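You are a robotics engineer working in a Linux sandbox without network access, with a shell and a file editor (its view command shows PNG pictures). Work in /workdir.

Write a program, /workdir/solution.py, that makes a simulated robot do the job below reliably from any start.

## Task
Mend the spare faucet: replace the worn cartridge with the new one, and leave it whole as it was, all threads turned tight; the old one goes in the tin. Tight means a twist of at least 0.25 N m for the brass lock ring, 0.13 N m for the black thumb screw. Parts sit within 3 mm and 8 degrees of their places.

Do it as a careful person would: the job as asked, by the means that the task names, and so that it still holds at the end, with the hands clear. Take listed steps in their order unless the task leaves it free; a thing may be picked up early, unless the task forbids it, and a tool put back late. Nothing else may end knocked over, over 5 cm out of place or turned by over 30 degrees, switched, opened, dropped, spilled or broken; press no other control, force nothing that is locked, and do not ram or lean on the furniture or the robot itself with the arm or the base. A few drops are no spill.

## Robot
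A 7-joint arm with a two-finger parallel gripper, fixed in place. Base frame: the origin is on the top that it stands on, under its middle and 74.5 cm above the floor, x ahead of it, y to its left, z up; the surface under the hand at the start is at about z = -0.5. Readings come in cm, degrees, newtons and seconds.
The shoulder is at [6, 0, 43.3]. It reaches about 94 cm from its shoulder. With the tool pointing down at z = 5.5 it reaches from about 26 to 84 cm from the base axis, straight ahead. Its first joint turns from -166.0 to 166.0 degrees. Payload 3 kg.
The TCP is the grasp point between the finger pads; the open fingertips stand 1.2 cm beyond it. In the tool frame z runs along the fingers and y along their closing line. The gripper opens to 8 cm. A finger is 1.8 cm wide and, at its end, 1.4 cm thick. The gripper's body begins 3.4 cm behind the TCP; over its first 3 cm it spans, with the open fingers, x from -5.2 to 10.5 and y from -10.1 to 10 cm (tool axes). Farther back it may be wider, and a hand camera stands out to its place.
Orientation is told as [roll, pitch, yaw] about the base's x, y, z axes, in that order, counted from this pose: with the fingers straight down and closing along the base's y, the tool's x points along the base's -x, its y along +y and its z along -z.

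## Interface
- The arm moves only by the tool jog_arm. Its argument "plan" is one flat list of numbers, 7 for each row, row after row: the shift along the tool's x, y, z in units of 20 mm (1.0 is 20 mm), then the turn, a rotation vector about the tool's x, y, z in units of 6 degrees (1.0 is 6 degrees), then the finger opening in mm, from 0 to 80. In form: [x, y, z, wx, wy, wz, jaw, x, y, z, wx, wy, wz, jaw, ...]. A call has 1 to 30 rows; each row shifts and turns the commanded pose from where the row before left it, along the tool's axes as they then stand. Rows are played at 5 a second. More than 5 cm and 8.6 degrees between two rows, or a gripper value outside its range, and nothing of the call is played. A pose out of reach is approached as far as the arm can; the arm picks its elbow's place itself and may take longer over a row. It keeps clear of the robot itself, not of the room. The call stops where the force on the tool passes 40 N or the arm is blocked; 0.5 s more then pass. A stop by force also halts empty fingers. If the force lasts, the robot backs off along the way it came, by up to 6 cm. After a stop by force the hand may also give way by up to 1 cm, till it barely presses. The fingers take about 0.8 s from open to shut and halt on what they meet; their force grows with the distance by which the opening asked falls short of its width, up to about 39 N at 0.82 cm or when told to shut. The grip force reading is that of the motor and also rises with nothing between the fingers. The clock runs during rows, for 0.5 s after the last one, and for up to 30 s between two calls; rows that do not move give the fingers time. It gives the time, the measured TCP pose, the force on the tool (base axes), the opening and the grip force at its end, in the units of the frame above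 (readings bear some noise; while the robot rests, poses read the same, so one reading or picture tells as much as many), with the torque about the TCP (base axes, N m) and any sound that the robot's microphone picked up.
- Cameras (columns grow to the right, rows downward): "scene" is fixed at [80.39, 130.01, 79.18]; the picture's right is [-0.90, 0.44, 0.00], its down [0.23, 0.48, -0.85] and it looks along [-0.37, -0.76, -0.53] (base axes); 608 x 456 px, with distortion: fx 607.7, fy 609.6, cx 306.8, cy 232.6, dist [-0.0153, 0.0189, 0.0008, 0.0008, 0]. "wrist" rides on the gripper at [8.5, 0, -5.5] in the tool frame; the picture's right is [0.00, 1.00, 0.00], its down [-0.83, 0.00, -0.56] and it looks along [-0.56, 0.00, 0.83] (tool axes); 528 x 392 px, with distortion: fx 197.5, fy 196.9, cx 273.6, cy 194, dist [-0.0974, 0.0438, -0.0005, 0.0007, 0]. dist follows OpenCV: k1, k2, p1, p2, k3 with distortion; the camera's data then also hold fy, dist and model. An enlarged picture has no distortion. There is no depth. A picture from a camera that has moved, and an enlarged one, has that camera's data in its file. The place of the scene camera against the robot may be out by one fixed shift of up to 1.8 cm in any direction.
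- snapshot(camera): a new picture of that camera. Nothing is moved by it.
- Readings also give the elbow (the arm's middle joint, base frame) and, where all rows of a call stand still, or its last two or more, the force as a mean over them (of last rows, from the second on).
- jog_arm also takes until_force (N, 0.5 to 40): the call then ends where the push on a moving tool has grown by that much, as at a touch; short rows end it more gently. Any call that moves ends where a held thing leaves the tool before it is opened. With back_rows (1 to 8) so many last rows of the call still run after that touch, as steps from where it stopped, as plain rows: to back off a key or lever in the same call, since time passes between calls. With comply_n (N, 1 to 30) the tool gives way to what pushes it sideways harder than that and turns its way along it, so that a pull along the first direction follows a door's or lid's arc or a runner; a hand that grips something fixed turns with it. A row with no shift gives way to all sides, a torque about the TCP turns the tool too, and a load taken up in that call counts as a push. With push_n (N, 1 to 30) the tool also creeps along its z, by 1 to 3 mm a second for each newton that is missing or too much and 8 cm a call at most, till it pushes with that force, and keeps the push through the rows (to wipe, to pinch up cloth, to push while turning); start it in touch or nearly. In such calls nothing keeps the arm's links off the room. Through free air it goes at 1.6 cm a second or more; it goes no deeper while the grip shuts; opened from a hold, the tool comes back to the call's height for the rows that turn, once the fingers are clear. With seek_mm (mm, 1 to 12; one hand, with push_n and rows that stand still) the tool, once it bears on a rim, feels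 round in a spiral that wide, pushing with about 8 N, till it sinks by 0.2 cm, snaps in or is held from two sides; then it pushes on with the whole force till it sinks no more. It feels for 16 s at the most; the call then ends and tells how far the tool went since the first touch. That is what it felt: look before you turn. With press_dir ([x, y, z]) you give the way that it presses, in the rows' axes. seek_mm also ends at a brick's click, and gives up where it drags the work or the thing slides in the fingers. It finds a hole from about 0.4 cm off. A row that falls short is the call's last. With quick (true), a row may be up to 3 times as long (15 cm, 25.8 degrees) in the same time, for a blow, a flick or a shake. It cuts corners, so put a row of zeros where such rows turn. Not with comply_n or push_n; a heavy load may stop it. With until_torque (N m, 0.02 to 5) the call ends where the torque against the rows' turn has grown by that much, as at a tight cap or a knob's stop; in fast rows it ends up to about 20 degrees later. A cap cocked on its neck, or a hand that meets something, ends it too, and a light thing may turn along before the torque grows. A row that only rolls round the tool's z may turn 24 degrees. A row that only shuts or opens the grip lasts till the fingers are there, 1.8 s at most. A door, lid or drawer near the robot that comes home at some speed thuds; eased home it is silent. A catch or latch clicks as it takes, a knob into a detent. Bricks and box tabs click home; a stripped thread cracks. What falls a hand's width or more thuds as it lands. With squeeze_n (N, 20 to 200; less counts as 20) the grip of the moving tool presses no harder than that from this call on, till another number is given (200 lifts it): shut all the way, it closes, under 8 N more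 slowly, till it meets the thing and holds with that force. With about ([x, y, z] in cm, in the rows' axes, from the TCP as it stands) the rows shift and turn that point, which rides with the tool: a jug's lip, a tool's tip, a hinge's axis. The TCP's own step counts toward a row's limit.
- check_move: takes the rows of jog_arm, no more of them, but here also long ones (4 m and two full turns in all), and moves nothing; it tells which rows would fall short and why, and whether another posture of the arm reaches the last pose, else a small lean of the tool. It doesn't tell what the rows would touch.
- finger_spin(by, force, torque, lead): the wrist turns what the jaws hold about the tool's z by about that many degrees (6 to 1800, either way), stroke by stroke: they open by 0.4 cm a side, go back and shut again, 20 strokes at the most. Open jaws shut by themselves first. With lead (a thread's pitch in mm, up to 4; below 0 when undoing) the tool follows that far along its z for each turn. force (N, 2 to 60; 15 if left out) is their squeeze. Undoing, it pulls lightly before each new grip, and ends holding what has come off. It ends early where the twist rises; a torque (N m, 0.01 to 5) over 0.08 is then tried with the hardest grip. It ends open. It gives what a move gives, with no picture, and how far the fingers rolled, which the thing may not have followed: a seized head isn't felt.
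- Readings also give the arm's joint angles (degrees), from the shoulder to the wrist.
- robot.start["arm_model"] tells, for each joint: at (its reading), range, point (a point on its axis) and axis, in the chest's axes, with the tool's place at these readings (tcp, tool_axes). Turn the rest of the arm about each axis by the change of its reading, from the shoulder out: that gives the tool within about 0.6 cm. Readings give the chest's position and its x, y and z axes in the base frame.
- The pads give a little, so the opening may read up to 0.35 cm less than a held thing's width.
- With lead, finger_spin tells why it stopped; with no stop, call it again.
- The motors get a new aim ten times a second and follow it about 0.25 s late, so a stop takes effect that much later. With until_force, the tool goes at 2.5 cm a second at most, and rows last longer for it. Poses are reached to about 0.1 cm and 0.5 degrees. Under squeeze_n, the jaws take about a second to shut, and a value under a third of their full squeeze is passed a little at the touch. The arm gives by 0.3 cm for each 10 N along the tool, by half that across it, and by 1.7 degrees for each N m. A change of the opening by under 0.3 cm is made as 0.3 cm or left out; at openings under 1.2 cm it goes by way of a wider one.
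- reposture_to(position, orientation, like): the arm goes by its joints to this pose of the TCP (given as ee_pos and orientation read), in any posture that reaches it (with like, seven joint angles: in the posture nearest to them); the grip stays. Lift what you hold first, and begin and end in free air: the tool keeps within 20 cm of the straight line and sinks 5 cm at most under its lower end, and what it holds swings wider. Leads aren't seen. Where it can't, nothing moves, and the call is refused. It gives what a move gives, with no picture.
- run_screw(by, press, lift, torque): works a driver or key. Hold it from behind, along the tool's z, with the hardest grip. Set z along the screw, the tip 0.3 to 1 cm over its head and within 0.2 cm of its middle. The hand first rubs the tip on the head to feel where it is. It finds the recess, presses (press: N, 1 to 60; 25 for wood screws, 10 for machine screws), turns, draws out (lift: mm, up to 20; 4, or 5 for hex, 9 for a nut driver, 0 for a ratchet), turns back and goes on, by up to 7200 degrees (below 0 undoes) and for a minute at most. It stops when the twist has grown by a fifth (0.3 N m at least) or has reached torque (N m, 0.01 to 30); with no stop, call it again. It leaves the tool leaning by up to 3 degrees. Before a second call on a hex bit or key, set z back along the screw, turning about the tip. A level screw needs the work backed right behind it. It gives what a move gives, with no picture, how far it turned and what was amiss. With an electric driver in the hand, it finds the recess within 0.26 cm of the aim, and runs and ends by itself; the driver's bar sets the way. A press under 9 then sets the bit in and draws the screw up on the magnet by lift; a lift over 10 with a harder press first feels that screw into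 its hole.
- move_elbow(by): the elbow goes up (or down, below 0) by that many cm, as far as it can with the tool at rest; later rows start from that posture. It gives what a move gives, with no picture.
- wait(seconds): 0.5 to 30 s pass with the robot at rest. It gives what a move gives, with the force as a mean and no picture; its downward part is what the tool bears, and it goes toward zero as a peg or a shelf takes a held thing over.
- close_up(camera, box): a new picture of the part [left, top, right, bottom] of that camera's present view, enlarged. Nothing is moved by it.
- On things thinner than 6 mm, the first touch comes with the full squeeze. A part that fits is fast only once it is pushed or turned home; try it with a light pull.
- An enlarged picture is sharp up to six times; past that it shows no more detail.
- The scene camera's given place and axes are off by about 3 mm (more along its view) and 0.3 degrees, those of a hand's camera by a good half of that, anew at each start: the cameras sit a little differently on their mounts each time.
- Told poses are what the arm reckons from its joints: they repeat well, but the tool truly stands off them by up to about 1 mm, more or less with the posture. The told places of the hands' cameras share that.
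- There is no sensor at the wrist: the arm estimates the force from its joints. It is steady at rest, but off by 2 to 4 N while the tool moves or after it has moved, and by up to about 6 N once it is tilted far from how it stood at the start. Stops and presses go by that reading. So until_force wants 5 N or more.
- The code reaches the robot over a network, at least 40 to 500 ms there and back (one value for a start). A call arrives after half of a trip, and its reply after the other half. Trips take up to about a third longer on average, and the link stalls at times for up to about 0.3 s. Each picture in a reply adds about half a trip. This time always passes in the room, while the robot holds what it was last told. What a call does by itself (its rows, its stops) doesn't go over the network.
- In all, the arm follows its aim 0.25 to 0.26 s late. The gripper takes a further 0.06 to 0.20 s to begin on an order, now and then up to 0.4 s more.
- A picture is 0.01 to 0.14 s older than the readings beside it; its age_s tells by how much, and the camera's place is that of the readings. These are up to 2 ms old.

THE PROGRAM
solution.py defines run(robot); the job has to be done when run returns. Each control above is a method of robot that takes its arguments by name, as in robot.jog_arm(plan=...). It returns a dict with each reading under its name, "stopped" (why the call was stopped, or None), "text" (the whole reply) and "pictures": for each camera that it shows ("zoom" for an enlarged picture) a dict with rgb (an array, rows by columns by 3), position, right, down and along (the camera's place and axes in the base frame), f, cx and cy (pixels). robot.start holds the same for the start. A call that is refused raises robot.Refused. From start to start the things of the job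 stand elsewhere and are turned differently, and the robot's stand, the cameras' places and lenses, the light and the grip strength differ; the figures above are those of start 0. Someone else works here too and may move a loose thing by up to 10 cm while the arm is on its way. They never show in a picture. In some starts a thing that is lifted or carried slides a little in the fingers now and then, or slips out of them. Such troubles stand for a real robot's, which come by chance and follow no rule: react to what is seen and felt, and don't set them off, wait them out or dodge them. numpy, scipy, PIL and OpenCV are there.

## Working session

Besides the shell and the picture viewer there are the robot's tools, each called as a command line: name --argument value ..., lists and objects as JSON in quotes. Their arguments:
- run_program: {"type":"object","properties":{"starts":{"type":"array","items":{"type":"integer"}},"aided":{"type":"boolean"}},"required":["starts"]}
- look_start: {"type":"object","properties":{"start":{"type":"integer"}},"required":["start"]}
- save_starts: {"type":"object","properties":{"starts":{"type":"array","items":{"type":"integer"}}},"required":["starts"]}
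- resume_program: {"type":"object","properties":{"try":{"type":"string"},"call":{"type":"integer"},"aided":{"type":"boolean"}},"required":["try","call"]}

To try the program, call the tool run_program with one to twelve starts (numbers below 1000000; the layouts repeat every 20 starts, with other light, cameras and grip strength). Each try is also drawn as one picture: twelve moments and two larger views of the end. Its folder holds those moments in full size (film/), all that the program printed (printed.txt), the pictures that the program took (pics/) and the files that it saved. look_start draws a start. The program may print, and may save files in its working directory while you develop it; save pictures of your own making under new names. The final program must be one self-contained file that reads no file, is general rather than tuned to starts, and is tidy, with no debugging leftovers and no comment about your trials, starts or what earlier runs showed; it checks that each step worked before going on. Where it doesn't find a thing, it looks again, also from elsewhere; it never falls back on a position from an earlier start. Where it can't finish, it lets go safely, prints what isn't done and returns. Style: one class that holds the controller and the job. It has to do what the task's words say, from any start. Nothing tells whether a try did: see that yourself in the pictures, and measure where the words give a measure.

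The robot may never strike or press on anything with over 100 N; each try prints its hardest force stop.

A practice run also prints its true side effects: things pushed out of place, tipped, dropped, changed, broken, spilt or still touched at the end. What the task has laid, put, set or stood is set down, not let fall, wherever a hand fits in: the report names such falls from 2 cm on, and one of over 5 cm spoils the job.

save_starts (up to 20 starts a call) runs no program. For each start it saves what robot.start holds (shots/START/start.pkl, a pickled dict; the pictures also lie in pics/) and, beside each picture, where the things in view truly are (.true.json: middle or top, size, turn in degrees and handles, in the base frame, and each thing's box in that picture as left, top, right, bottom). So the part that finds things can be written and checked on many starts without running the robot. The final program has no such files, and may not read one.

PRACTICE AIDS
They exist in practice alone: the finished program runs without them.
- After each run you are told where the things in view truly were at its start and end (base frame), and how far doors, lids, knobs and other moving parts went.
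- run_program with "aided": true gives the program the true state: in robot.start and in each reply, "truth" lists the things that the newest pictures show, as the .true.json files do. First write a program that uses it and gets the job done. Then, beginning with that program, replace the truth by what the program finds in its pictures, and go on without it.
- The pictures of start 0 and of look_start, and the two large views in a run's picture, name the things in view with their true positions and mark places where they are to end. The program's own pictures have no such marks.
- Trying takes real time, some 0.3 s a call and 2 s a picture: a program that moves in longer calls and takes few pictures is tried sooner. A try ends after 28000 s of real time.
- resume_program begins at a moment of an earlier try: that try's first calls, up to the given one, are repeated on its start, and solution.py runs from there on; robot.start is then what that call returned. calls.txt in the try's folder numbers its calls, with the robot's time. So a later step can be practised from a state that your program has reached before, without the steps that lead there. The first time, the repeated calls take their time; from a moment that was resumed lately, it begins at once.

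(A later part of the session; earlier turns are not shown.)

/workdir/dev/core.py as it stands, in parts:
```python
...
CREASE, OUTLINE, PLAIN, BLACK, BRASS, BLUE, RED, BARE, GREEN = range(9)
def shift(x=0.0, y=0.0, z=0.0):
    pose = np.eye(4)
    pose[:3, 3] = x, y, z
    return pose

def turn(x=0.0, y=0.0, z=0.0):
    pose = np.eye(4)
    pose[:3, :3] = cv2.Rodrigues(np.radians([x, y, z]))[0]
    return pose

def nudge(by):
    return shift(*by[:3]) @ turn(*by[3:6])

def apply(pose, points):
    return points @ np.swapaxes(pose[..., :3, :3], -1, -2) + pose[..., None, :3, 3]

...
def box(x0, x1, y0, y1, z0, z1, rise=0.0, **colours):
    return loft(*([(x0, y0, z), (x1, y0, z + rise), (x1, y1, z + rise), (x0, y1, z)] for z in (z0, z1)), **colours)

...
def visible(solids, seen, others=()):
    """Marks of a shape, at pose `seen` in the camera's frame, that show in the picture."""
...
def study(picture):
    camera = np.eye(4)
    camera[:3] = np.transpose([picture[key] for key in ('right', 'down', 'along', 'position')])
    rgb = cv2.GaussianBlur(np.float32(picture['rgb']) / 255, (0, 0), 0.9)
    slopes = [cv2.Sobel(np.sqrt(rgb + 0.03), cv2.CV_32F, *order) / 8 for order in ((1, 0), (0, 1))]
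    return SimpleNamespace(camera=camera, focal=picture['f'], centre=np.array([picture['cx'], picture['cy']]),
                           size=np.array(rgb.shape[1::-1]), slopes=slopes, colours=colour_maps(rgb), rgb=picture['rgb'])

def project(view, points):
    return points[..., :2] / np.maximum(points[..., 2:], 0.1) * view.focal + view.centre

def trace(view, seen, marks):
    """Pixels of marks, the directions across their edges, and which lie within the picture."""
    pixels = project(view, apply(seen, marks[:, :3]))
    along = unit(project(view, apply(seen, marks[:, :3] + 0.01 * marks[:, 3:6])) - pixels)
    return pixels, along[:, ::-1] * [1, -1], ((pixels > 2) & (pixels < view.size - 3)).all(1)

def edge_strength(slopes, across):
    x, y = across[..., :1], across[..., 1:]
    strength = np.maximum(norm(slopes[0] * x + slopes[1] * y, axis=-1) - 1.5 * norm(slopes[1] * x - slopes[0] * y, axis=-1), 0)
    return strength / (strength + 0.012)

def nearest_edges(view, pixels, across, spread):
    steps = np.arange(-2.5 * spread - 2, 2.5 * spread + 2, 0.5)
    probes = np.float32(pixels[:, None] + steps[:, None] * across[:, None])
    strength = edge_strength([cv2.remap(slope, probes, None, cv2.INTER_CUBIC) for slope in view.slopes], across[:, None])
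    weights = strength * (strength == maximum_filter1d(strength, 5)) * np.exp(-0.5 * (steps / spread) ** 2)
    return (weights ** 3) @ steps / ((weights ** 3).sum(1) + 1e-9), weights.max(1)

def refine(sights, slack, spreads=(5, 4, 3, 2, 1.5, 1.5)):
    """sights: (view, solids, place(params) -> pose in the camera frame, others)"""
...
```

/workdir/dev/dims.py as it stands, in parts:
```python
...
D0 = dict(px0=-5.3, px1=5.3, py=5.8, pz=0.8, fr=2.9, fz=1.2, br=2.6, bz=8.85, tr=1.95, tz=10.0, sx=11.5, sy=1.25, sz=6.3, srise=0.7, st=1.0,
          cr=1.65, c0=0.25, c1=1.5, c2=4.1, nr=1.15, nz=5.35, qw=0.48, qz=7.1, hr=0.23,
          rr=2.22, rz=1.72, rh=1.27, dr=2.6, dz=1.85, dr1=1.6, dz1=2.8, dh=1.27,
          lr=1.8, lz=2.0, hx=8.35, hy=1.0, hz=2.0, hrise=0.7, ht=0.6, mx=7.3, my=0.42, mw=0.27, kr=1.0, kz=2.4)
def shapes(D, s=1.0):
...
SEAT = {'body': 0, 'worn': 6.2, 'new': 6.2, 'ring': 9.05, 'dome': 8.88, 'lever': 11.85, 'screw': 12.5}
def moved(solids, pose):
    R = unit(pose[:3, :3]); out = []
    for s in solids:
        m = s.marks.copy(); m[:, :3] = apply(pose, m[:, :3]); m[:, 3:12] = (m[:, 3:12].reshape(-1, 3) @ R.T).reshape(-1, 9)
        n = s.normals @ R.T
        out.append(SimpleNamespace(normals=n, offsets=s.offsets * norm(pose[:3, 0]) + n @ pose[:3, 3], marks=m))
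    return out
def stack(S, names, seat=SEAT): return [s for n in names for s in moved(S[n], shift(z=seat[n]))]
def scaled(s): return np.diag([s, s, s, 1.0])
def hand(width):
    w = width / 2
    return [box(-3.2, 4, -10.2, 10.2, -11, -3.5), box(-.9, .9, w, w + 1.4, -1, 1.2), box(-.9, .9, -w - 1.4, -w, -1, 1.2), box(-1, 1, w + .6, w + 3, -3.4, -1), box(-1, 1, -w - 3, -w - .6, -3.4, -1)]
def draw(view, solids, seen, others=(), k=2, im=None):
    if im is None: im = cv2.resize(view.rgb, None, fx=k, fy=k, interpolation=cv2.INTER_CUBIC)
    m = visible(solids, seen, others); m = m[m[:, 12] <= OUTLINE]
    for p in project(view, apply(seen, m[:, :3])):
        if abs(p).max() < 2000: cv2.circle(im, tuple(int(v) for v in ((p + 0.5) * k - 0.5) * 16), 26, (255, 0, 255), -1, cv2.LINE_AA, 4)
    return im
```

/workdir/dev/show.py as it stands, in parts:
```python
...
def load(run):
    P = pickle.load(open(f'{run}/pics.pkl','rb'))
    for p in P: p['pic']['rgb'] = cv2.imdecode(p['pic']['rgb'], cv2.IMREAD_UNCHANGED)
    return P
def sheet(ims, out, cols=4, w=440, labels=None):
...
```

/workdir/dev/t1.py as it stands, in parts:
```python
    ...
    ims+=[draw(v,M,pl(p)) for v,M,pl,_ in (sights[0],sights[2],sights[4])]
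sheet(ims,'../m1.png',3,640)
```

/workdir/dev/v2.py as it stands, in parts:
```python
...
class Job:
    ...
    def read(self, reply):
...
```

View /workdir/m1.png

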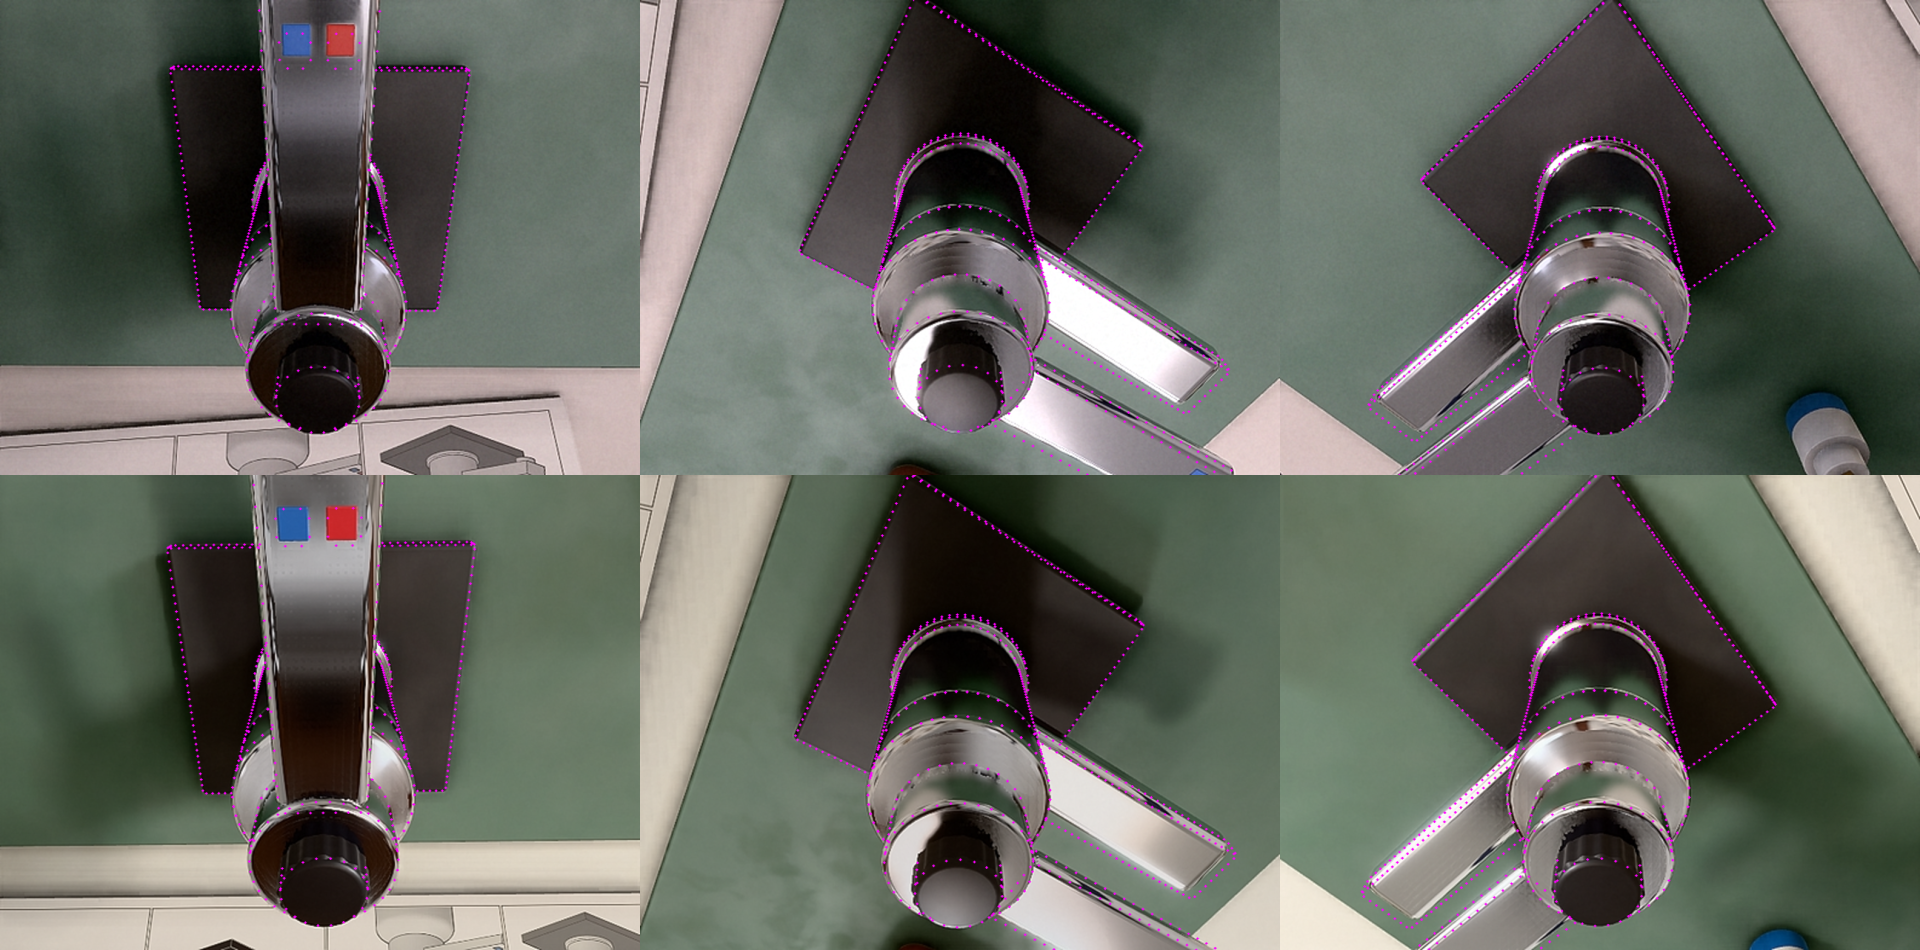

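```bash
cd /workdir/dev && cat > cal.py << 'EOF'
import os; os.environ['OMP_NUM_THREADS']='1'; os.environ['OPENBLAS_NUM_THREADS']='1'
from dims import *; from show import *
import glob, re, pickle, sys
from multiprocessing import Pool
cv2.setNumThreads(1)
RUNS=[r for r in sorted(glob.glob('../runs/0[12][079]_start*')) if os.path.exists(r+'/pics.pkl') and 'grip dome' in open(r+'/printed.txt').read() and r[8:11]>='017']
def seats(D): return {**SEAT, 'ring':D['Sr'],'dome':D['Sd'],'lever':D['Sl'],'screw':D['Sk']}
def items(run):
    P=load(run); out=[]; T0=[p for p in P if p['tag']=='body'][0]['at']['body']; seen=set()
    s0=float(re.search(r'grip dome ([\d.]+)',open(run+'/printed.txt').read())[1])/5.14
    for p in P:
        t=p['tag']; first=t not in seen; seen.add(t); w=t.split()
        if t in('body','top','before undo screw'): it=(['body','dome','lever','screw'],T0,'fixed')
        elif t=='before dome' and first: it=(['body','worn','dome'],T0,'near')
        elif t=='before undo ring': it=(['body','worn','ring'],T0,'near')
        elif t=='before worn': it=(['body','worn'],T0,'near')
        elif w[0] in('placed','before') and w[1] in SEAT and p['at'][w[1]][2,3]<T0[2,3]+3:
            T=p['at'][w[1]]; a=np.degrees(np.arctan2(T[1,0],T[0,0]))
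            it=([w[1]],shift(*T[:2,3],T0[2,3]+(0.4 if w[1]=='worn' else 0))@turn(z=a),'board')
        elif w[0] in('gripped','carried','above'): it=([w[1]],p['tool']@p['in_hand'],'hand')
        else: continue
        out.append(SimpleNamespace(tag=t,view=study(p['pic']),names=it[0],T=it[1],mode=it[2],tool=p['tool'],width=p['width'],p=p))
    return out,s0,T0
SL={'fixed':[.03,.03,.03,.05,.05,.05],'near':[.1,.1,.03,.05,.05,1],'board':[.3,.3,.05,.3,.3,3],'hand':[.3,.1,.3,2,3,3]}
def model(S,D,names): return stack(S,names,seats(D)) if 'body' in names else S[names[0]]
def work(a):
    run,D,state,spread=a; I,s0,T0=items(run); keys=list(D); S=shapes(D)
    Dk=[{**D,k:D[k]+1e-6} for k in keys]; Sk=[shapes(d) for d in Dk]; cache={}
    slack=np.array([1,1,.05,1e-3,1e-3,3,.003,.15,.15,.25,.2,.2,.2]+[v for i in I for v in SL[i.mode]])
    x=state if state is not None else np.zeros(len(slack))
    def place(i,g,l):
        B=shift(*g[:3]) @ i.T @ turn(*g[3:6]) if 'body' in i.names else shift(z=g[2]*(i.mode=='board'))@i.T
        return inv(i.view.camera@nudge(g[7:13]))@B@nudge(l)@scaled(s0+g[6])
    n=len(slack); H=np.zeros((n+len(keys),)*2); b=np.zeros(len(H)); H[:n,:n]=np.diag(slack**-2); b[:n]=-x/slack**2; sc=[]; poses=[]
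    for k,i in enumerate(I):
        key=tuple(i.names)
        if key not in cache:
            M=model(S,D,i.names); M=[SimpleNamespace(**vars(m)) for m in M]; A=np.vstack([m.marks for m in M])[:,:3]; o=0
            for m in M: m.marks=np.c_[m.marks,o+np.arange(len(m.marks))]; o+=len(m.marks)
            dA=[np.vstack([m.marks for m in model(s,d,i.names)])[:,:3] for s,d in zip(Sk,Dk)]
            cache[key]=M,np.array([(d-A)*100 if d.shape==A.shape else 0*A for d in dA])
        M,dA=cache[key]; sl=slice(13+6*k,19+6*k); g=x[:13]
        oth=[(hand(i.width),inv(i.view.camera@nudge(g[7:13]))@i.tool)]
        if i.names==['lever']: oth.append((S['screw'],place(i,g,x[sl])@shift(z=.75)))
        if i.mode in('board','hand'): x[sl]=refine([(i.view,M,lambda l:place(i,g,l),oth)],SL[i.mode],(8,6,5,4,3,spread))[0]; b[sl]=-x[sl]/slack[sl]**2
        l=x[sl]; seen=place(i,g,l); poses.append(seen); m=visible(M,seen,oth); px,ac,wi=trace(i.view,seen,m); e=wi&(m[:,12]<=OUTLINE); m,px,ac=m[e],px[e],ac[e]
        if len(m)<10: sc.append(0); continue
        off,w=nearest_edges(i.view,px,ac,spread); sc.append(w.mean())
        if w.mean()<0.3: continue
        z=np.r_[g,l]; mv=[project(i.view,apply(place(i,(z+d)[:13],(z+d)[13:]),m[:,:3])) for d in np.eye(19)*1e-4]
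        mv+=list(project(i.view,apply(seen,m[:,:3]+dA[:,m[:,13].astype(int)])))
        q=np.sqrt(w)/spread/1.5; J=((mv-px)*ac).sum(-1).T*1e4*q[:,None]; idx=np.r_[0:13,sl,n:len(H)]
        H[np.ix_(idx,idx)]+=J.T@J; b[idx]+=J.T@(off*q)
    Hi=inv(H[:n,:n]); C=H[:n,n:]
    return x,Hi@b[:n],Hi@C,H[n:,n:]-C.T@Hi@C,b[n:]-C.T@Hi@b[:n],sc,poses,s0
if __name__=='__main__':
    D={**D0,'Sr':9.07,'Sd':8.88,'Sl':11.85,'Sk':12.5,'sz':5.7,'srise':0.6,'sx':11.45,'hz':1.85,'fr':2.8}; X=[None]*len(RUNS)
    sched=[5,4,4,3,3,2,2,2,1.5,1.5]
    if len(sys.argv)>1:
        old,X,_=pickle.load(open('cal.pkl','rb')); D.update({k:v for k,v in old.items() if k in D}); D.update(eval(sys.argv[1])); sched=[3,2,2,1.5,1.5,1.5]
    with Pool(2) as pool:
        for it,spread in enumerate(sched):
            R=pool.map(work,[(r,D,x,spread) for r,x in zip(RUNS,X)])
            d=np.linalg.solve(sum(r[3] for r in R)+np.eye(len(D))/0.1**2,sum(r[4] for r in R))*(it>0 or len(sys.argv)>1)*1.3
            X=[r[0]+r[1]-r[2]@d for r in R]; D={k:v+e for (k,v),e in zip(D.items(),d)}
            print(spread,np.mean([np.mean(r[5]) for r in R]).round(3),abs(d).max().round(3),flush=True)
    print({k:round(float(v),3) for k,v in D.items()})
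    for r,x,q in zip(RUNS,X,R): print(r[8:],round(q[7],3),x[[0,1,2,5,6,7,8,9,10,11,12]].round(3).tolist())
    pickle.dump((D,X,[r[5:] for r in R]),open('cal.pkl','wb'))
EOF
time python3 cal.py
```

```text
5 0.703 0.0
4 0.707 0.259
4 0.736 0.183
3 0.714 0.076
3 0.72 0.084
2 0.668 0.075
2 0.675 0.065
2 0.678 0.057
1.5 0.63 0.041
1.5 0.633 0.048
{'px0': -5.174, 'px1': 5.22, 'py': 5.714, 'pz': 1.288, 'fr': 2.827, 'fz': 1.598, 'br': 2.569, 'bz': 8.967, 'tr': 1.869, 'tz': 10.076, 'sx': 11.302, 'sy': 1.21, 'sz': 5.337, 'srise': 1.337, 'st': 0.383, 'cr': 1.646, 'c0': 0.644, 'c1': 1.925, 'c2': 4.138, 'nr': 1.153, 'nz': 5.488, 'qw': 0.46, 'qz': 7.213, 'hr': 0.225, 'rr': 2.162, 'rz': 1.821, 'rh': 1.224, 'dr': 2.568, 'dz': 2.031, 'dr1': 1.619, 'dz1': 2.841, 'dh': 1.287, 'lr': 1.74, 'lz': 2.105, 'hx': 8.253, 'hy': 0.946, 'hz': 1.732, 'hrise': 0.904, 'ht': 0.336, 'mx': 7.419, 'my': 0.432, 'mw': 0.282, 'kr': 1.003, 'kz': 2.446, 'Sr': 9.157, 'Sd': 8.936, 'Sl': 11.84, 'Sk': 12.546}
017_start0 1.012 [0.014, -0.064, 0.029, -0.267, -0.001, 0.163, 0.067, -0.283, -0.207, 0.211, 0.086]
019_start12 0.969 [-0.035, 0.009, 0.037, 0.119, 0.003, -0.043, 0.022, -0.083, 0.048, 0.15, 0.072]
019_start5 1.027 [-0.02, 0.044, 0.035, -0.181, 0.002, -0.074, -0.1, -0.089, -0.047, -0.014, 0.007]
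019_start9 0.957 [0.018, -0.016, 0.037, -0.301, -0.0, 0.017, 0.186, -0.204, -0.127, -0.069, -0.079]
020_start11 0.996 [0.034, -0.043, 0.052, -0.219, 0.004, 0.01, -0.132, 0.399, -0.41, -0.118, -0.121]
020_start13 0.973 [-0.072, -0.056, 0.046, -0.248, 0.004, 0.015, 0.005, 0.375, -0.24, 0.012, 0.014]
020_start14 0.973 [-0.081, -0.051, 0.045, -0.022, 0.001, -0.078, 0.125, 0.087, -0.307, 0.119, 0.118]
020_start16 0.994 [0.03, 0.052, 0.039, 0.402, -0.001, -0.119, -0.066, 0.332, -0.061, 0.027, 0.061]
020_start19 0.988 [-0.061, 0.166, -0.004, 0.224, -0.001, -0.126, -0.137, 0.172, 0.02, 0.048, 0.045]
020_start2 0.947 [0.026, 0.034, 0.064, -0.149, 0.004, -0.088, -0.052, 0.173, 0.253, -0.123, -0.101]
020_start3 0.982 [-0.031, 0.102, 0.04, 0.152, -0.003, -0.179, 0.119, 0.164, -0.055, 0.034, 0.077]
020_start4 0.965 [-0.106, -0.027, 0.027, -0.355, -0.002, 0.047, -0.009, 0.233, -0.224, 0.167, 0.091]
020_start6 0.951 [0.067, 0.125, 0.035, -0.089, 0.001, -0.203, 0.05, -0.182, -0.25, 0.143, 0.124]
020_start7 0.99 [-0.016, 0.026, 0.061, -0.087, 0.002, -0.095, 0.021, -0.115, -0.145, 0.007, 0.006]
020_start8 1.016 [0.062, -0.004, 0.026, 0.508, -0.002, 0.011, -0.049, 0.155, -0.138, 0.116, 0.08]
real	6m59.780s
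user	12m59.948s
sys	0m1.446s
```

```bash
cd /workdir/dev && cat > t2.py << 'EOF'
from cal import *
D,X,R=pickle.load(open('cal.pkl','rb')); S=shapes(D); ims=[];lab=[]
for run,tags in eval(sys.argv[1]):
    k=RUNS.index('../runs/'+run); I,_,_=items(RUNS[k])
    for t,n in tags:
        j=[j for j,i in enumerate(I) if i.tag==t][n]; i=I[j]
        ims.append(draw(i.view,model(S,D,i.names),R[k][1][j])); lab.append(f'{t} {R[k][0][j]:.2f}')
sheet(ims,'../m1.png',3,640,lab)
EOF
python3 t2.py "[('020_start8',[('body',2),('before worn',0),('before new',0),('placed lever',0),('above lever',0),('placed ring',0),('above dome',0),('above ring',0),('before undo ring',0)])]"
```

```text
(no output)
```

View /workdir/m1.png

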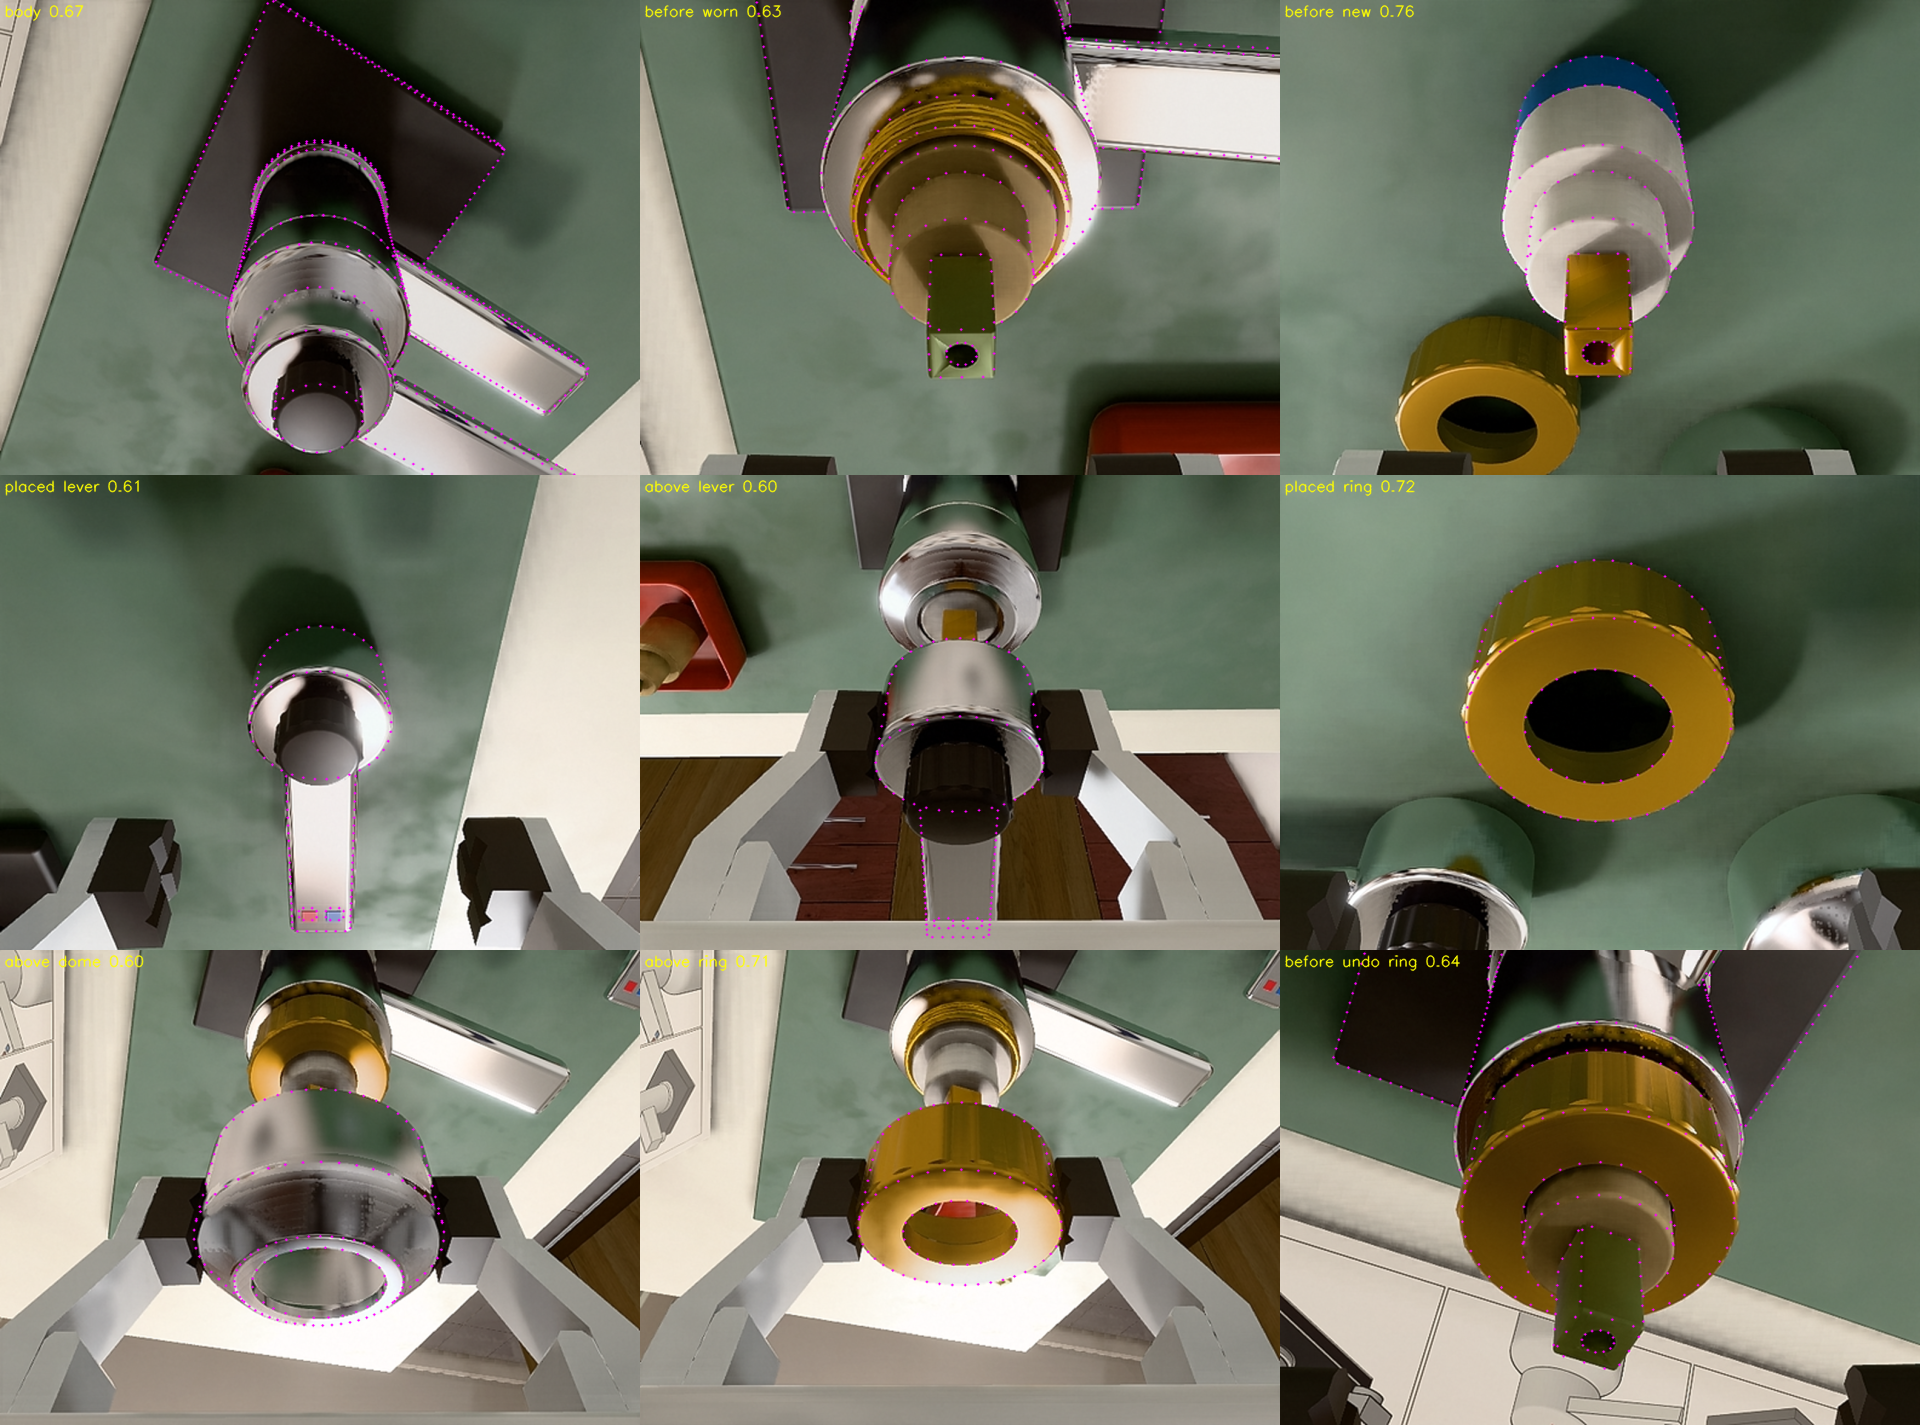

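```bash
cd /workdir/dev && cat > t3.py << 'EOF'
from cal import *
D,X,R=pickle.load(open('cal.pkl','rb')); S=shapes(D); rng=np.random.default_rng(0)
data=[]
for k in range(0,len(RUNS),2):
    I,_,_=items(RUNS[k])
    for i,T in zip(I,R[k][1]): data.append((i,T))
def go(which):
    if which=='spout':
        sel=[(i,T,[(model(S,D,i.names)[1:4]+model(S,D,i.names)[5:],T),(hand(i.width),inv(i.view.camera)@i.tool)]) for i,T in data if 'body' in i.names][::2]
        mu=np.array([11.3,1.2,5.5,1.2,0.8]); sd=np.array([.1,.1,.4,.4,.3]); mk=lambda p:[box(2.2,p[0],-p[1],p[1],p[2]-p[4],p[2],p[3])]
    else:
        sel=[(i,T@shift(z=D['Sl']*('body' in i.names)),[(S['lever'][:1]+moved(S['screw'],shift(z=.7)),T@shift(z=D['Sl']*('body' in i.names)))]) for i,T in data if i.tag in('body','placed lever')]
        mu=np.array([8.25,.95,1.8,.85,.5]); sd=np.array([.05,.06,.15,.2,.2]); mk=lambda p:[box(1.5,p[0],-p[1],p[1],p[2]-p[4],p[2],p[3])]
    def f(p):
        if p[4]<0.1: return 0
        M=mk(p); W=[]
        for i,T,o in sel:
            m=visible(M,T,o); px,ac,wi=trace(i.view,T,m)
            if wi.sum(): W.append(nearest_edges(i.view,px[wi],ac[wi],2)[1]**2)
        return np.concatenate(W).mean()
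    C=np.diag(sd**2)
    for it in range(7):
        P=rng.multivariate_normal(mu,C,60); s=np.array([f(p) for p in P]); E=P[np.argsort(-s)[:12]]; C=(E-mu).T@(E-mu)/12; mu=E.mean(0)
    return which,mu.round(2),np.sqrt(np.diag(C)).round(2),s.max()
with Pool(2) as p: print(p.map(go,['spout','handle']))
EOF
time python3 t3.py
```

```text
[('spout', array([11.21,  1.24,  5.13,  1.53,  0.16]), array([0.04, 0.01, 0.1 , 0.17, 0.03]), np.float64(0.6214628520412565)), ('handle', array([8.3 , 0.93, 1.79, 0.85, 0.39]), array([0.03, 0.  , 0.01, 0.01, 0.01]), np.float64(0.5704617963195164))]
real	0m21.596s
user	0m29.561s
sys	0m1.997s
```

```bash
cd /workdir/dev && cp core.py core0.py && cat >> core.py << 'EOF'

def edge_distances(view):
    angles = np.arange(8) * np.pi / 8
    rows, columns = np.indices(view.size[::-1], np.float32)
    maps = []
    for x, y in zip(np.cos(angles), np.sin(angles)):
        strength = edge_strength(view.slopes, np.float32([x, y]))
        beside = [cv2.remap(strength, columns + float(side * x), rows + float(side * y), cv2.INTER_LINEAR) for side in (-1, 1)]
        ridge = (strength >= np.maximum(*beside)) & (strength > 0.4)
        maps.append(cv2.distanceTransform(np.uint8(~ridge), cv2.DIST_L2, 3))
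    return np.array(maps)

def rough_match(view, poses, marks, reach):
    marks = marks[::len(marks) // 200 + 1]
    across = trace(view, poses[0], marks)[1]
    way = np.round(np.arctan2(across[:, 1], across[:, 0]) * 8 / np.pi).astype(int) % 8
    pixels = project(view, apply(poses, marks[:, :3])).round().astype(int)
    within = ((pixels >= 0) & (pixels < view.size)).all(-1)
    column, row = np.moveaxis(pixels * within[..., None], -1, 0)
    kinds = marks[:, 12].astype(int)
    edges = np.exp(-0.5 * (view.distances[way, row, column] / reach) ** 2)
    mean = lambda values, chosen: np.where(within, values, 0.4)[:, chosen].sum(1) / max(chosen.sum(), 1)
    return mean(edges, kinds <= OUTLINE) * (0.3 + 0.7 * mean(view.colours[kinds, row, column], kinds > OUTLINE))

def polish(sights, slack, spreads):
    found = np.zeros(len(slack))
    for spread in spreads:
        rows, gaps = [np.diag(1 / slack)], [-found / slack]
        for view, marks, place in sights:
            pixels, across, within = trace(view, place(found), marks)
            edge = within & (marks[:, 12] <= OUTLINE)
            if edge.any():
                offsets, weights = nearest_edges(view, pixels[edge], across[edge], spread)
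                weights = np.sqrt(weights) / (1.5 * spread)
                poses = np.array([place(found + step) for step in 1e-4 * np.eye(len(slack))])
                moved = project(view, apply(poses, marks[edge, :3])) - pixels[edge]
                rows.append(((moved * across[edge]).sum(-1) * 1e4 * weights).T)
                gaps.append(offsets * weights)
        found = found + np.linalg.lstsq(np.vstack(rows), np.concatenate(gaps), rcond=None)[0]
    return found

def match(view, seen, marks):
    pixels, across, within = trace(view, seen, marks)
    kinds = marks[:, 12].astype(int)
    edge, face = within & (kinds <= OUTLINE), within & (kinds > OUTLINE)
    if edge.sum() < 15 or not face.any():
        return 0.0
    column, row = pixels[face].round().astype(int).T
    weights = nearest_edges(view, pixels[edge], across[edge], 1.5)[1]
    return weights.sum() / (len(weights) + 5) * (0.3 + 0.7 * view.colours[kinds[face], row, column].mean())

def locate(view, solids, guesses, scatter, others=(), tries=3000, keep=24):
    scatter = np.maximum(scatter, 1e-3)
    draws = np.random.default_rng(0).uniform(-1, 1, (tries, 6)) * scatter
    draws[0] = 0
    nudges = np.array([nudge(draw) for draw in draws])
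    to_camera = inv(view.camera)
    others = [(shape, to_camera @ pose) for shape, pose in others]
    centre = np.vstack([solid.marks[:, :3] for solid in solids]).mean(0, keepdims=True)
    rough = []
    for guess in guesses:
        pivot = shift(*apply(guess, centre)[0])
        marks = visible(solids, to_camera @ guess)
        poses = to_camera @ pivot @ nudges @ inv(pivot) @ guess
        scores = rough_match(view, poses, marks, REACH)
        rough += [(scores[i], view.camera @ poses[i]) for i in np.argsort(-scores)[:keep // len(guesses) + 1]]

    def improve(pose, spreads):
        pivot = shift(*apply(pose, centre)[0])
        outer, inner = to_camera @ pivot, inv(pivot) @ pose
        marks = visible(solids, to_camera @ pose, others)
        seen = outer @ nudge(polish([(view, marks, lambda by: outer @ nudge(by) @ inner)], scatter, spreads)) @ inner
        return match(view, seen, marks), view.camera @ seen

    def best(found, count):
        return sorted(found, key=lambda entry: -entry[0])[:count]

    fine = [improve(pose, (4, 3, 2, 2, 1.5)) for _, pose in best(rough, keep)]
    return best([improve(pose, (2, 1.5, 1.5, 1.5)) for _, pose in best(fine, 3)], 1)[0]
REACH = 3.0
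EOF
cat > t4.py << 'EOF'
from cal import *
import time
D,X,R=pickle.load(open('cal.pkl','rb')); D.update(sx=11.22,sy=1.24,sz=5.1,srise=1.55,st=0.25,hx=8.3,hy=.93,hz=1.79,hrise=.85,ht=.39); S=shapes(D)
def hand(width):
    w = width / 2
    return [box(-3.2, 4.4, -10.2, 10.2, -11, -3.3), box(-.9, .9, w, w + 1.4, -1, 1.2), box(-.9, .9, -w - 1.4, -w, -1, 1.2), box(-1, 1, w + .6, w + 3, -3.4, -1), box(-1, 1, -w - 3, -w - .6, -3.4, -1)]
def one(k):
    I,s0,T0=items(RUNS[k]); g=X[k]; s=s0+g[6]; out=[]; rng=np.random.default_rng(k)
    for i in I:
        if i.mode!='hand': continue
        v=i.view; v.camera=v.camera@nudge(g[7:13]); t=time.time(); v.distances=edge_distances(v); n=i.names[0]; M=moved(S[n],scaled(s))
        oth=[(hand(i.width)[1:],i.tool)]+([(moved(S['screw'],scaled(s)),i.T@shift(z=.8))] if n=='lever' else [])
        res=[]
        for d in (np.zeros(6),rng.uniform(-1,1,6)*[.3,.3,.45,5,5,7]):
            sc,T=locate(v,M,[i.T@shift(z=3*(n in('new','worn')))@nudge(d)@shift(z=-3*(n in('new','worn')))],[.4,.4,.5,6,6,8],oth)
            H=inv(i.tool)@T; ax=H[:3,2]; res.append((sc,H[:3,3],np.degrees(ax[:2]),np.degrees(np.arctan2(H[1,0],-H[0,0])),inv(v.camera)@T))
        out.append((RUNS[k][12:],i.tag,s,res,time.time()-t))
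    return out
if __name__=='__main__':
    with Pool(2) as p: O=sum(p.map(one,range(len(RUNS))),[])
    pickle.dump(O,open('t4.pkl','wb')); print(np.mean([o[4] for o in O]))
    np.set_printoptions(suppress=True,precision=2,linewidth=200)
    for n in ('lever','dome','ring','new'):
        print(n)
        for run in dict.fromkeys(o[0] for o in O):
            print(run[5:].ljust(3),*[f"| {r[0][0]:.2f} {r[0][1][0]:5.2f} {r[0][1][1]:5.2f} {r[0][1][2]:.2f} {r[0][2][0]:4.1f} {r[0][2][1]:4.1f}"+(f" {(r[0][3]+45)%90-45:4.1f}" if n in('lever','new') else '')+(f" ?{norm(r[0][1]-r[1][1]):.2f},{r[1][0]:.2f}" if norm(r[0][1]-r[1][1])>.04 else '') for a,t,s,r,_ in O if a==run and t.endswith(n)][-3:])
EOF
time python3 t4.py
```

```text
0.4954961486931505
lever
0   | 0.42 -0.03 -0.03 1.86 -3.8  1.3 -2.0 ?0.10,0.44 | 0.45  0.20  0.01 1.79 -5.3 -1.0 -0.1 ?0.32,0.44 | 0.42 -0.00  0.09 1.87 -1.7 -3.2  0.7
12  | 0.49 -0.19  0.07 1.82 -5.9 -0.1 -3.0 ?0.09,0.51 | 0.57  0.02 -0.02 2.10  1.5  2.1 -2.7 ?0.29,0.48 | 0.58 -0.04  0.09 2.27 -0.3 -2.0 -9.3 ?0.38,0.57
5   | 0.54  0.10  0.00 1.69 -2.2 -0.0 -0.4 | 0.47 -0.05  0.11 1.64 -2.8 -2.2 -0.7 ?0.12,0.48
9   | 0.43  0.02  0.10 1.71 -4.3 -1.4 -1.4 ?0.07,0.41 | 0.48  0.00 -0.03 1.90 -3.0  0.1 -1.2 ?0.06,0.46 | 0.46  0.15  0.00 1.75 -4.3 -0.1 -0.8 ?0.27,0.47
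11  | 0.51 -0.33  0.20 2.00  3.2 -5.6  1.1 ?0.29,0.54 | 0.54 -0.15  0.02 1.84  2.2 -0.6 -0.3 ?0.27,0.53 | 0.54 -0.05 -0.04 1.80  1.7  0.4 -0.6
13  | 0.59 -0.22  0.06 1.93 -0.8 -0.0 -0.8 ?0.15,0.52 | 0.58 -0.11 -0.03 1.95  2.0 -0.4  0.6 ?0.12,0.58 | 0.53 -0.06  0.01 1.86  1.4  1.0  0.8
14  | 0.44 -0.13  0.09 1.96 -1.6 -0.5  0.0 ?0.31,0.41 | 0.46 -0.00 -0.05 1.75 -2.5  0.7  0.9 ?0.05,0.43 | 0.46 -0.15  0.15 1.84 -2.1 -3.4  0.5 ?0.07,0.46
16  | 0.51  0.05  0.04 1.95 -2.1 -0.5  0.3 ?0.20,0.48 | 0.41 -0.09  0.06 1.96 -1.5 -1.6  0.3 ?0.18,0.45
19  | 0.55  0.28  0.00 1.61 -3.7  0.2 -0.4 | 0.57 -0.41 -0.03 1.91  3.2  1.6  0.1 ?0.38,0.58
2   | 0.44  0.13  0.10 1.62 -3.3 -1.6 -0.9 ?0.39,0.42 | 0.48 -0.02 -0.09 1.97  0.9  2.5 -0.8 ?0.30,0.52 | 0.56  0.07  0.17 1.90  0.2 -2.5 -0.3 ?0.10,0.52
3   | 0.54 -0.15  0.12 1.86 -2.8  2.6 -1.6 ?0.13,0.54 | 0.62 -0.25 -0.02 1.92  1.1  1.2  0.2 ?0.52,0.59 | 0.70 -0.15  0.05 1.88 -1.0  0.2 -0.1
4   | 0.50 -0.07  0.06 1.63 -2.6 -0.4 -1.3 ?0.56,0.49 | 0.58 -0.19 -0.11 1.70 -0.3  1.3 -0.4 ?0.38,0.56 | 0.63 -0.18 -0.01 1.79 -1.5  0.0 -0.7 ?0.05,0.62
6   | 0.56 -0.44  0.18 1.95 -0.4 -2.7 -0.9 ?0.57,0.57 | 0.65 -0.41 -0.15 1.71  3.9  5.4 -1.3 ?0.16,0.68 | 0.67 -0.13 -0.00 1.68 -0.3  0.4 -0.9
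7   | 0.53 -0.19  0.03 1.85 -2.0  0.6 -0.6 ?0.21,0.50 | 0.45 -0.04 -0.12 1.91 -2.1  2.5 -0.9 ?0.19,0.43 | 0.48  0.02  0.04 1.88 -2.4 -0.9 -0.2
8   | 0.48 -0.17  0.01 1.75  0.1  0.8  0.1 ?0.27,0.51 | 0.57 -0.16  0.04 1.81  4.9 -2.0  0.5 ?0.25,0.56 | 0.44 -0.06  0.06 1.78 -0.6 -1.8  0.4 ?0.27,0.58
dome
0   | 0.59  0.01 -0.02 1.77  0.7 -0.0 | 0.61  0.11 -0.03 1.72  0.4 -0.5 | 0.62  0.08 -0.06 1.71  0.6  0.6
12  | 0.55  0.00 -0.04 1.70  0.4  0.0 | 0.50  0.16 -0.02 1.66  0.2  0.1 ?0.11,0.50 | 0.58  0.06 -0.05 1.71  0.6  0.1
5   | 0.44  0.03 -0.01 1.76 -0.0  0.0 | 0.52  0.04  0.00 1.72  0.3  0.1
9   | 0.59  0.03 -0.03 1.90  0.3 -0.3 | 0.58  0.07  0.00 1.87 -0.1 -0.5 ?0.04,0.58 | 0.59  0.03  0.01 1.93  0.7  0.0
11  | 0.52  0.09  0.02 1.68  0.2 -0.1 | 0.52 -0.04  0.04 1.74 -0.1 -0.3 | 0.54 -0.10 -0.01 1.76  0.6  0.2
13  | 0.60  0.05 -0.02 1.68  0.3  0.3 | 0.55  0.01 -0.05 1.68  0.7  0.7 ?0.08,0.55 | 0.57 -0.05 -0.01 1.72  0.2 -0.2
14  | 0.57  0.09  0.01 1.70  1.3  0.1 | 0.62  0.05  0.02 1.70  0.6 -0.2 | 0.60  0.03 -0.00 1.71  0.2 -0.2
16  | 0.44  0.05 -0.00 1.77  0.4  0.4 | 0.50  0.10  0.01 1.77  0.3  0.2
19  | 0.48  0.05  0.07 1.60 -0.6  0.2 | 0.55 -0.04  0.07 1.67  0.9 -0.1
2   | 0.53  0.01 -0.01 1.76  0.1  0.7 | 0.54  0.21 -0.00 1.74  0.9  0.4 | 0.56  0.25  0.03 1.72 -0.1  0.1
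3   | 0.59 -0.03  0.00 1.75  0.9  0.0 | 0.64  0.20  0.05 1.69  0.3 -0.5 | 0.61  0.22  0.03 1.66  0.5  0.7
4   | 0.52 -0.08 -0.02 1.68  0.5 -0.5 | 0.57  0.13  0.02 1.58  0.4 -0.8 ?0.05,0.56 | 0.57  0.08 -0.05 1.59  0.9 -0.2
6   | 0.61  0.02  0.02 1.67  0.6 -0.3 | 0.60  0.18  0.01 1.72  0.7 -0.4 | 0.62  0.13  0.00 1.69  0.7 -0.3
7   | 0.53 -0.02 -0.01 2.08 -1.7  1.0 | 0.57  0.12 -0.01 2.07  0.8 -0.1 ?0.06,0.56 | 0.67  0.11  0.07 2.04  0.7 -0.1
8   | 0.59  0.09 -0.04 1.72  0.4  0.2 | 0.57  0.18 -0.02 1.78  0.7  0.6 | 0.60  0.15 -0.04 1.81  0.3 -0.2
ring
0   | 0.73 -0.01 -0.03 1.66  0.4 -0.5 | 0.76  0.34 -0.02 1.75 -11.7  0.1 | 0.66  0.31 -0.04 1.78 -11.5  0.1
12  | 0.68  0.07 -0.02 1.58 -0.0 -0.4 | 0.67  0.01  0.01 1.49 -0.0 -0.1 | 0.67 -0.08  0.01 1.53 -0.4 -0.3
5   | 0.59  0.02  0.03 1.67 -0.3 -0.3 | 0.68 -0.09 -0.03 1.66  0.6  0.7 | 0.71  0.00  0.00 1.65  0.1  0.0
9   | 0.68  0.03 -0.05 1.65 -0.3 -0.3 | 0.73 -0.07 -0.01 1.58 -0.4  0.0 | 0.66 -0.15  0.01 1.61  1.3 -0.6
11  | 0.64  0.04  0.03 1.58  0.7 -0.5 | 0.62  0.03 -0.00 1.51 -0.4 -0.0 | 0.67 -0.08  0.02 1.56  0.1 -0.2
13  | 0.71  0.01 -0.01 1.59  0.3 -0.3 | 0.71 -0.05 -0.02 1.53 -0.0 -0.4 | 0.64 -0.08 -0.02 1.51  0.3 -0.8
14  | 0.69  0.08  0.00 1.69  0.4 -0.0 | 0.67 -0.68  0.01 1.70 23.4  0.7 | 0.64 -0.66  0.01 1.69 23.8  0.1
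16  | 0.68 -0.58 -0.02 1.56 17.9 -0.3 | 0.65 -1.10  0.02 1.24 28.6 -1.0 | 0.63 -1.08  0.03 1.24 28.7 -0.5 ?0.33,0.39
19  | 0.68 -0.07  0.04 1.59 -0.4 -0.2 | 0.67  0.01  0.06 1.56 -0.1 -0.8 | 0.67 -0.04  0.04 1.59  0.4 -0.5
2   | 0.64 -0.05  0.02 1.66  0.1 -0.1 | 0.65  0.04  0.04 1.48 -0.2 -0.2 | 0.65  0.03  0.03 1.51 -0.1  0.0
3   | 0.72 -0.01  0.01 1.62  0.7  0.5 | 0.71 -0.17  0.05 1.73  0.2 -0.0 | 0.72 -0.14  0.03 1.72  0.3 -0.4
4   | 0.67  0.07 -0.07 1.58  0.3  0.6 | 0.67  0.01 -0.02 1.62 -0.1  0.3 | 0.67 -0.04  0.02 1.61  0.6 -0.6
6   | 0.72  0.02  0.03 1.84  2.1 -0.6 | 0.65  0.04 -0.01 1.66 -0.3  0.4 | 0.67 -0.04  0.02 1.71  0.4  0.2
7   | 0.71  0.07  0.02 1.76  0.6 -0.2 | 0.74 -0.07 -0.03 1.65 -0.1  0.7 | 0.73 -0.15  0.00 1.70  0.6 -0.1
8   | 0.67  0.02 -0.01 1.54 -0.1  0.1 | 0.66  0.04 -0.03 1.44 -0.1 -0.1 | 0.59  0.01 -0.03 1.47 -0.3 -0.1
new
0   | 0.76  0.00  0.02 6.89 -0.2 -0.5  0.9 | 0.68 -0.01  0.05 6.95 -0.9 -0.5  1.0
12  | 0.55 -1.47 -0.01 6.72 10.7  0.1 -0.2 | 0.65 -1.46 -0.02 6.70 11.2  0.1  1.4
5   | 0.67  0.10 -0.03 6.97 -1.4  0.3  2.1 | 0.68  0.07 -0.03 7.23 -0.6  0.2  1.4
9   | 0.71 -1.38 -0.07 6.57 11.5  0.2  0.4 | 0.70 -1.41 -0.02 6.53 11.6  0.3 -3.7
11  | 0.69  0.08  0.03 6.84 -0.9  0.0  0.2 | 0.63  0.13  0.01 6.77 -0.8  0.3  4.4
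13  | 0.70 -0.03  0.02 6.71 -1.0 -0.4  0.2 | 0.68 -0.02  0.04 6.68 -0.8 -0.5  2.0
14  | 0.71  0.06  0.05 6.66 -0.9 -0.3 -2.1 | 0.69  0.06  0.06 6.65 -0.9 -0.4 -2.9
16  | 0.66 -0.04 -0.01 6.82 -0.6  0.1 -1.8 | 0.65 -0.00 -0.01 6.76 -0.7  0.4  1.8
19  | 0.71 -1.61  0.06 6.77 11.5 -0.3  1.5 | 0.71 -1.59  0.05 6.72 11.5 -0.3  1.7 | 0.74 -1.63  0.09 6.78 11.5 -0.3 -1.0
2   | 0.70 -2.80 -0.03 6.14 24.2  0.2 -1.8 | 0.63 -2.90 -0.01 6.30 23.6  0.4  2.7 | 0.63 -2.92 -0.03 6.28 23.8  0.4  2.5
3   | 0.66 -1.40  0.08 6.71 12.0 -0.5  1.0 | 0.66 -1.39  0.05 6.75 11.7 -0.1 -1.0
4   | 0.64  0.12  0.05 6.64 -1.1 -0.8  0.9 | 0.64  0.12  0.05 6.58 -0.9 -0.6  2.2
6   | 0.70 -0.05 -0.00 6.44  0.3 -0.1  2.0 | 0.74 -0.09 -0.00 6.48 -0.7  0.1 -1.3
7   | 0.71  0.02  0.08 6.77 -0.7 -0.3 -0.4 | 0.71  0.02  0.07 6.78 -0.6 -0.4  1.0
8   | 0.74  0.03  0.03 6.89 -0.5 -0.6  2.0 | 0.71  0.02  0.03 6.87 -0.6 -0.5  2.7
real	1m3.767s
user	1m57.237s
sys	0m2.502s
```

```bash
cd /workdir/dev && python3 -c "
from show import *
ims=[];lab=[]
for r,t,k in [('020_start14','gripped lever',0),('020_start14','above lever',-1),('019_start12','above lever',-1),('020_start3','above lever',-1),('020_start7','above lever',-1),('020_start7','gripped lever',-1),('020_start2','above lever',-1),('020_start13','above lever',-1)]:
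    p=[p for p in load('../runs/'+r) if p['tag']==t][k]; c=p['pic']; q=p['tool'][:3,3]-c['position']; z=q@c['along']; u=q@c['right']/z*c['f']+c['cx']; v=q@c['down']/z*c['f']+c['cy']; s=c['f']/z/85
    ims.append(cv2.warpAffine(c['rgb'],np.float32([[s,0,u-s*225],[0,s,v-s*290]]),(450,600),flags=cv2.INTER_CUBIC|cv2.WARP_INVERSE_MAP))
cv2.imwrite('../m1.png',np.vstack([np.hstack(ims[:4]),np.hstack(ims[4:])])[...,::-1])
"
```

```text
(no output)
```

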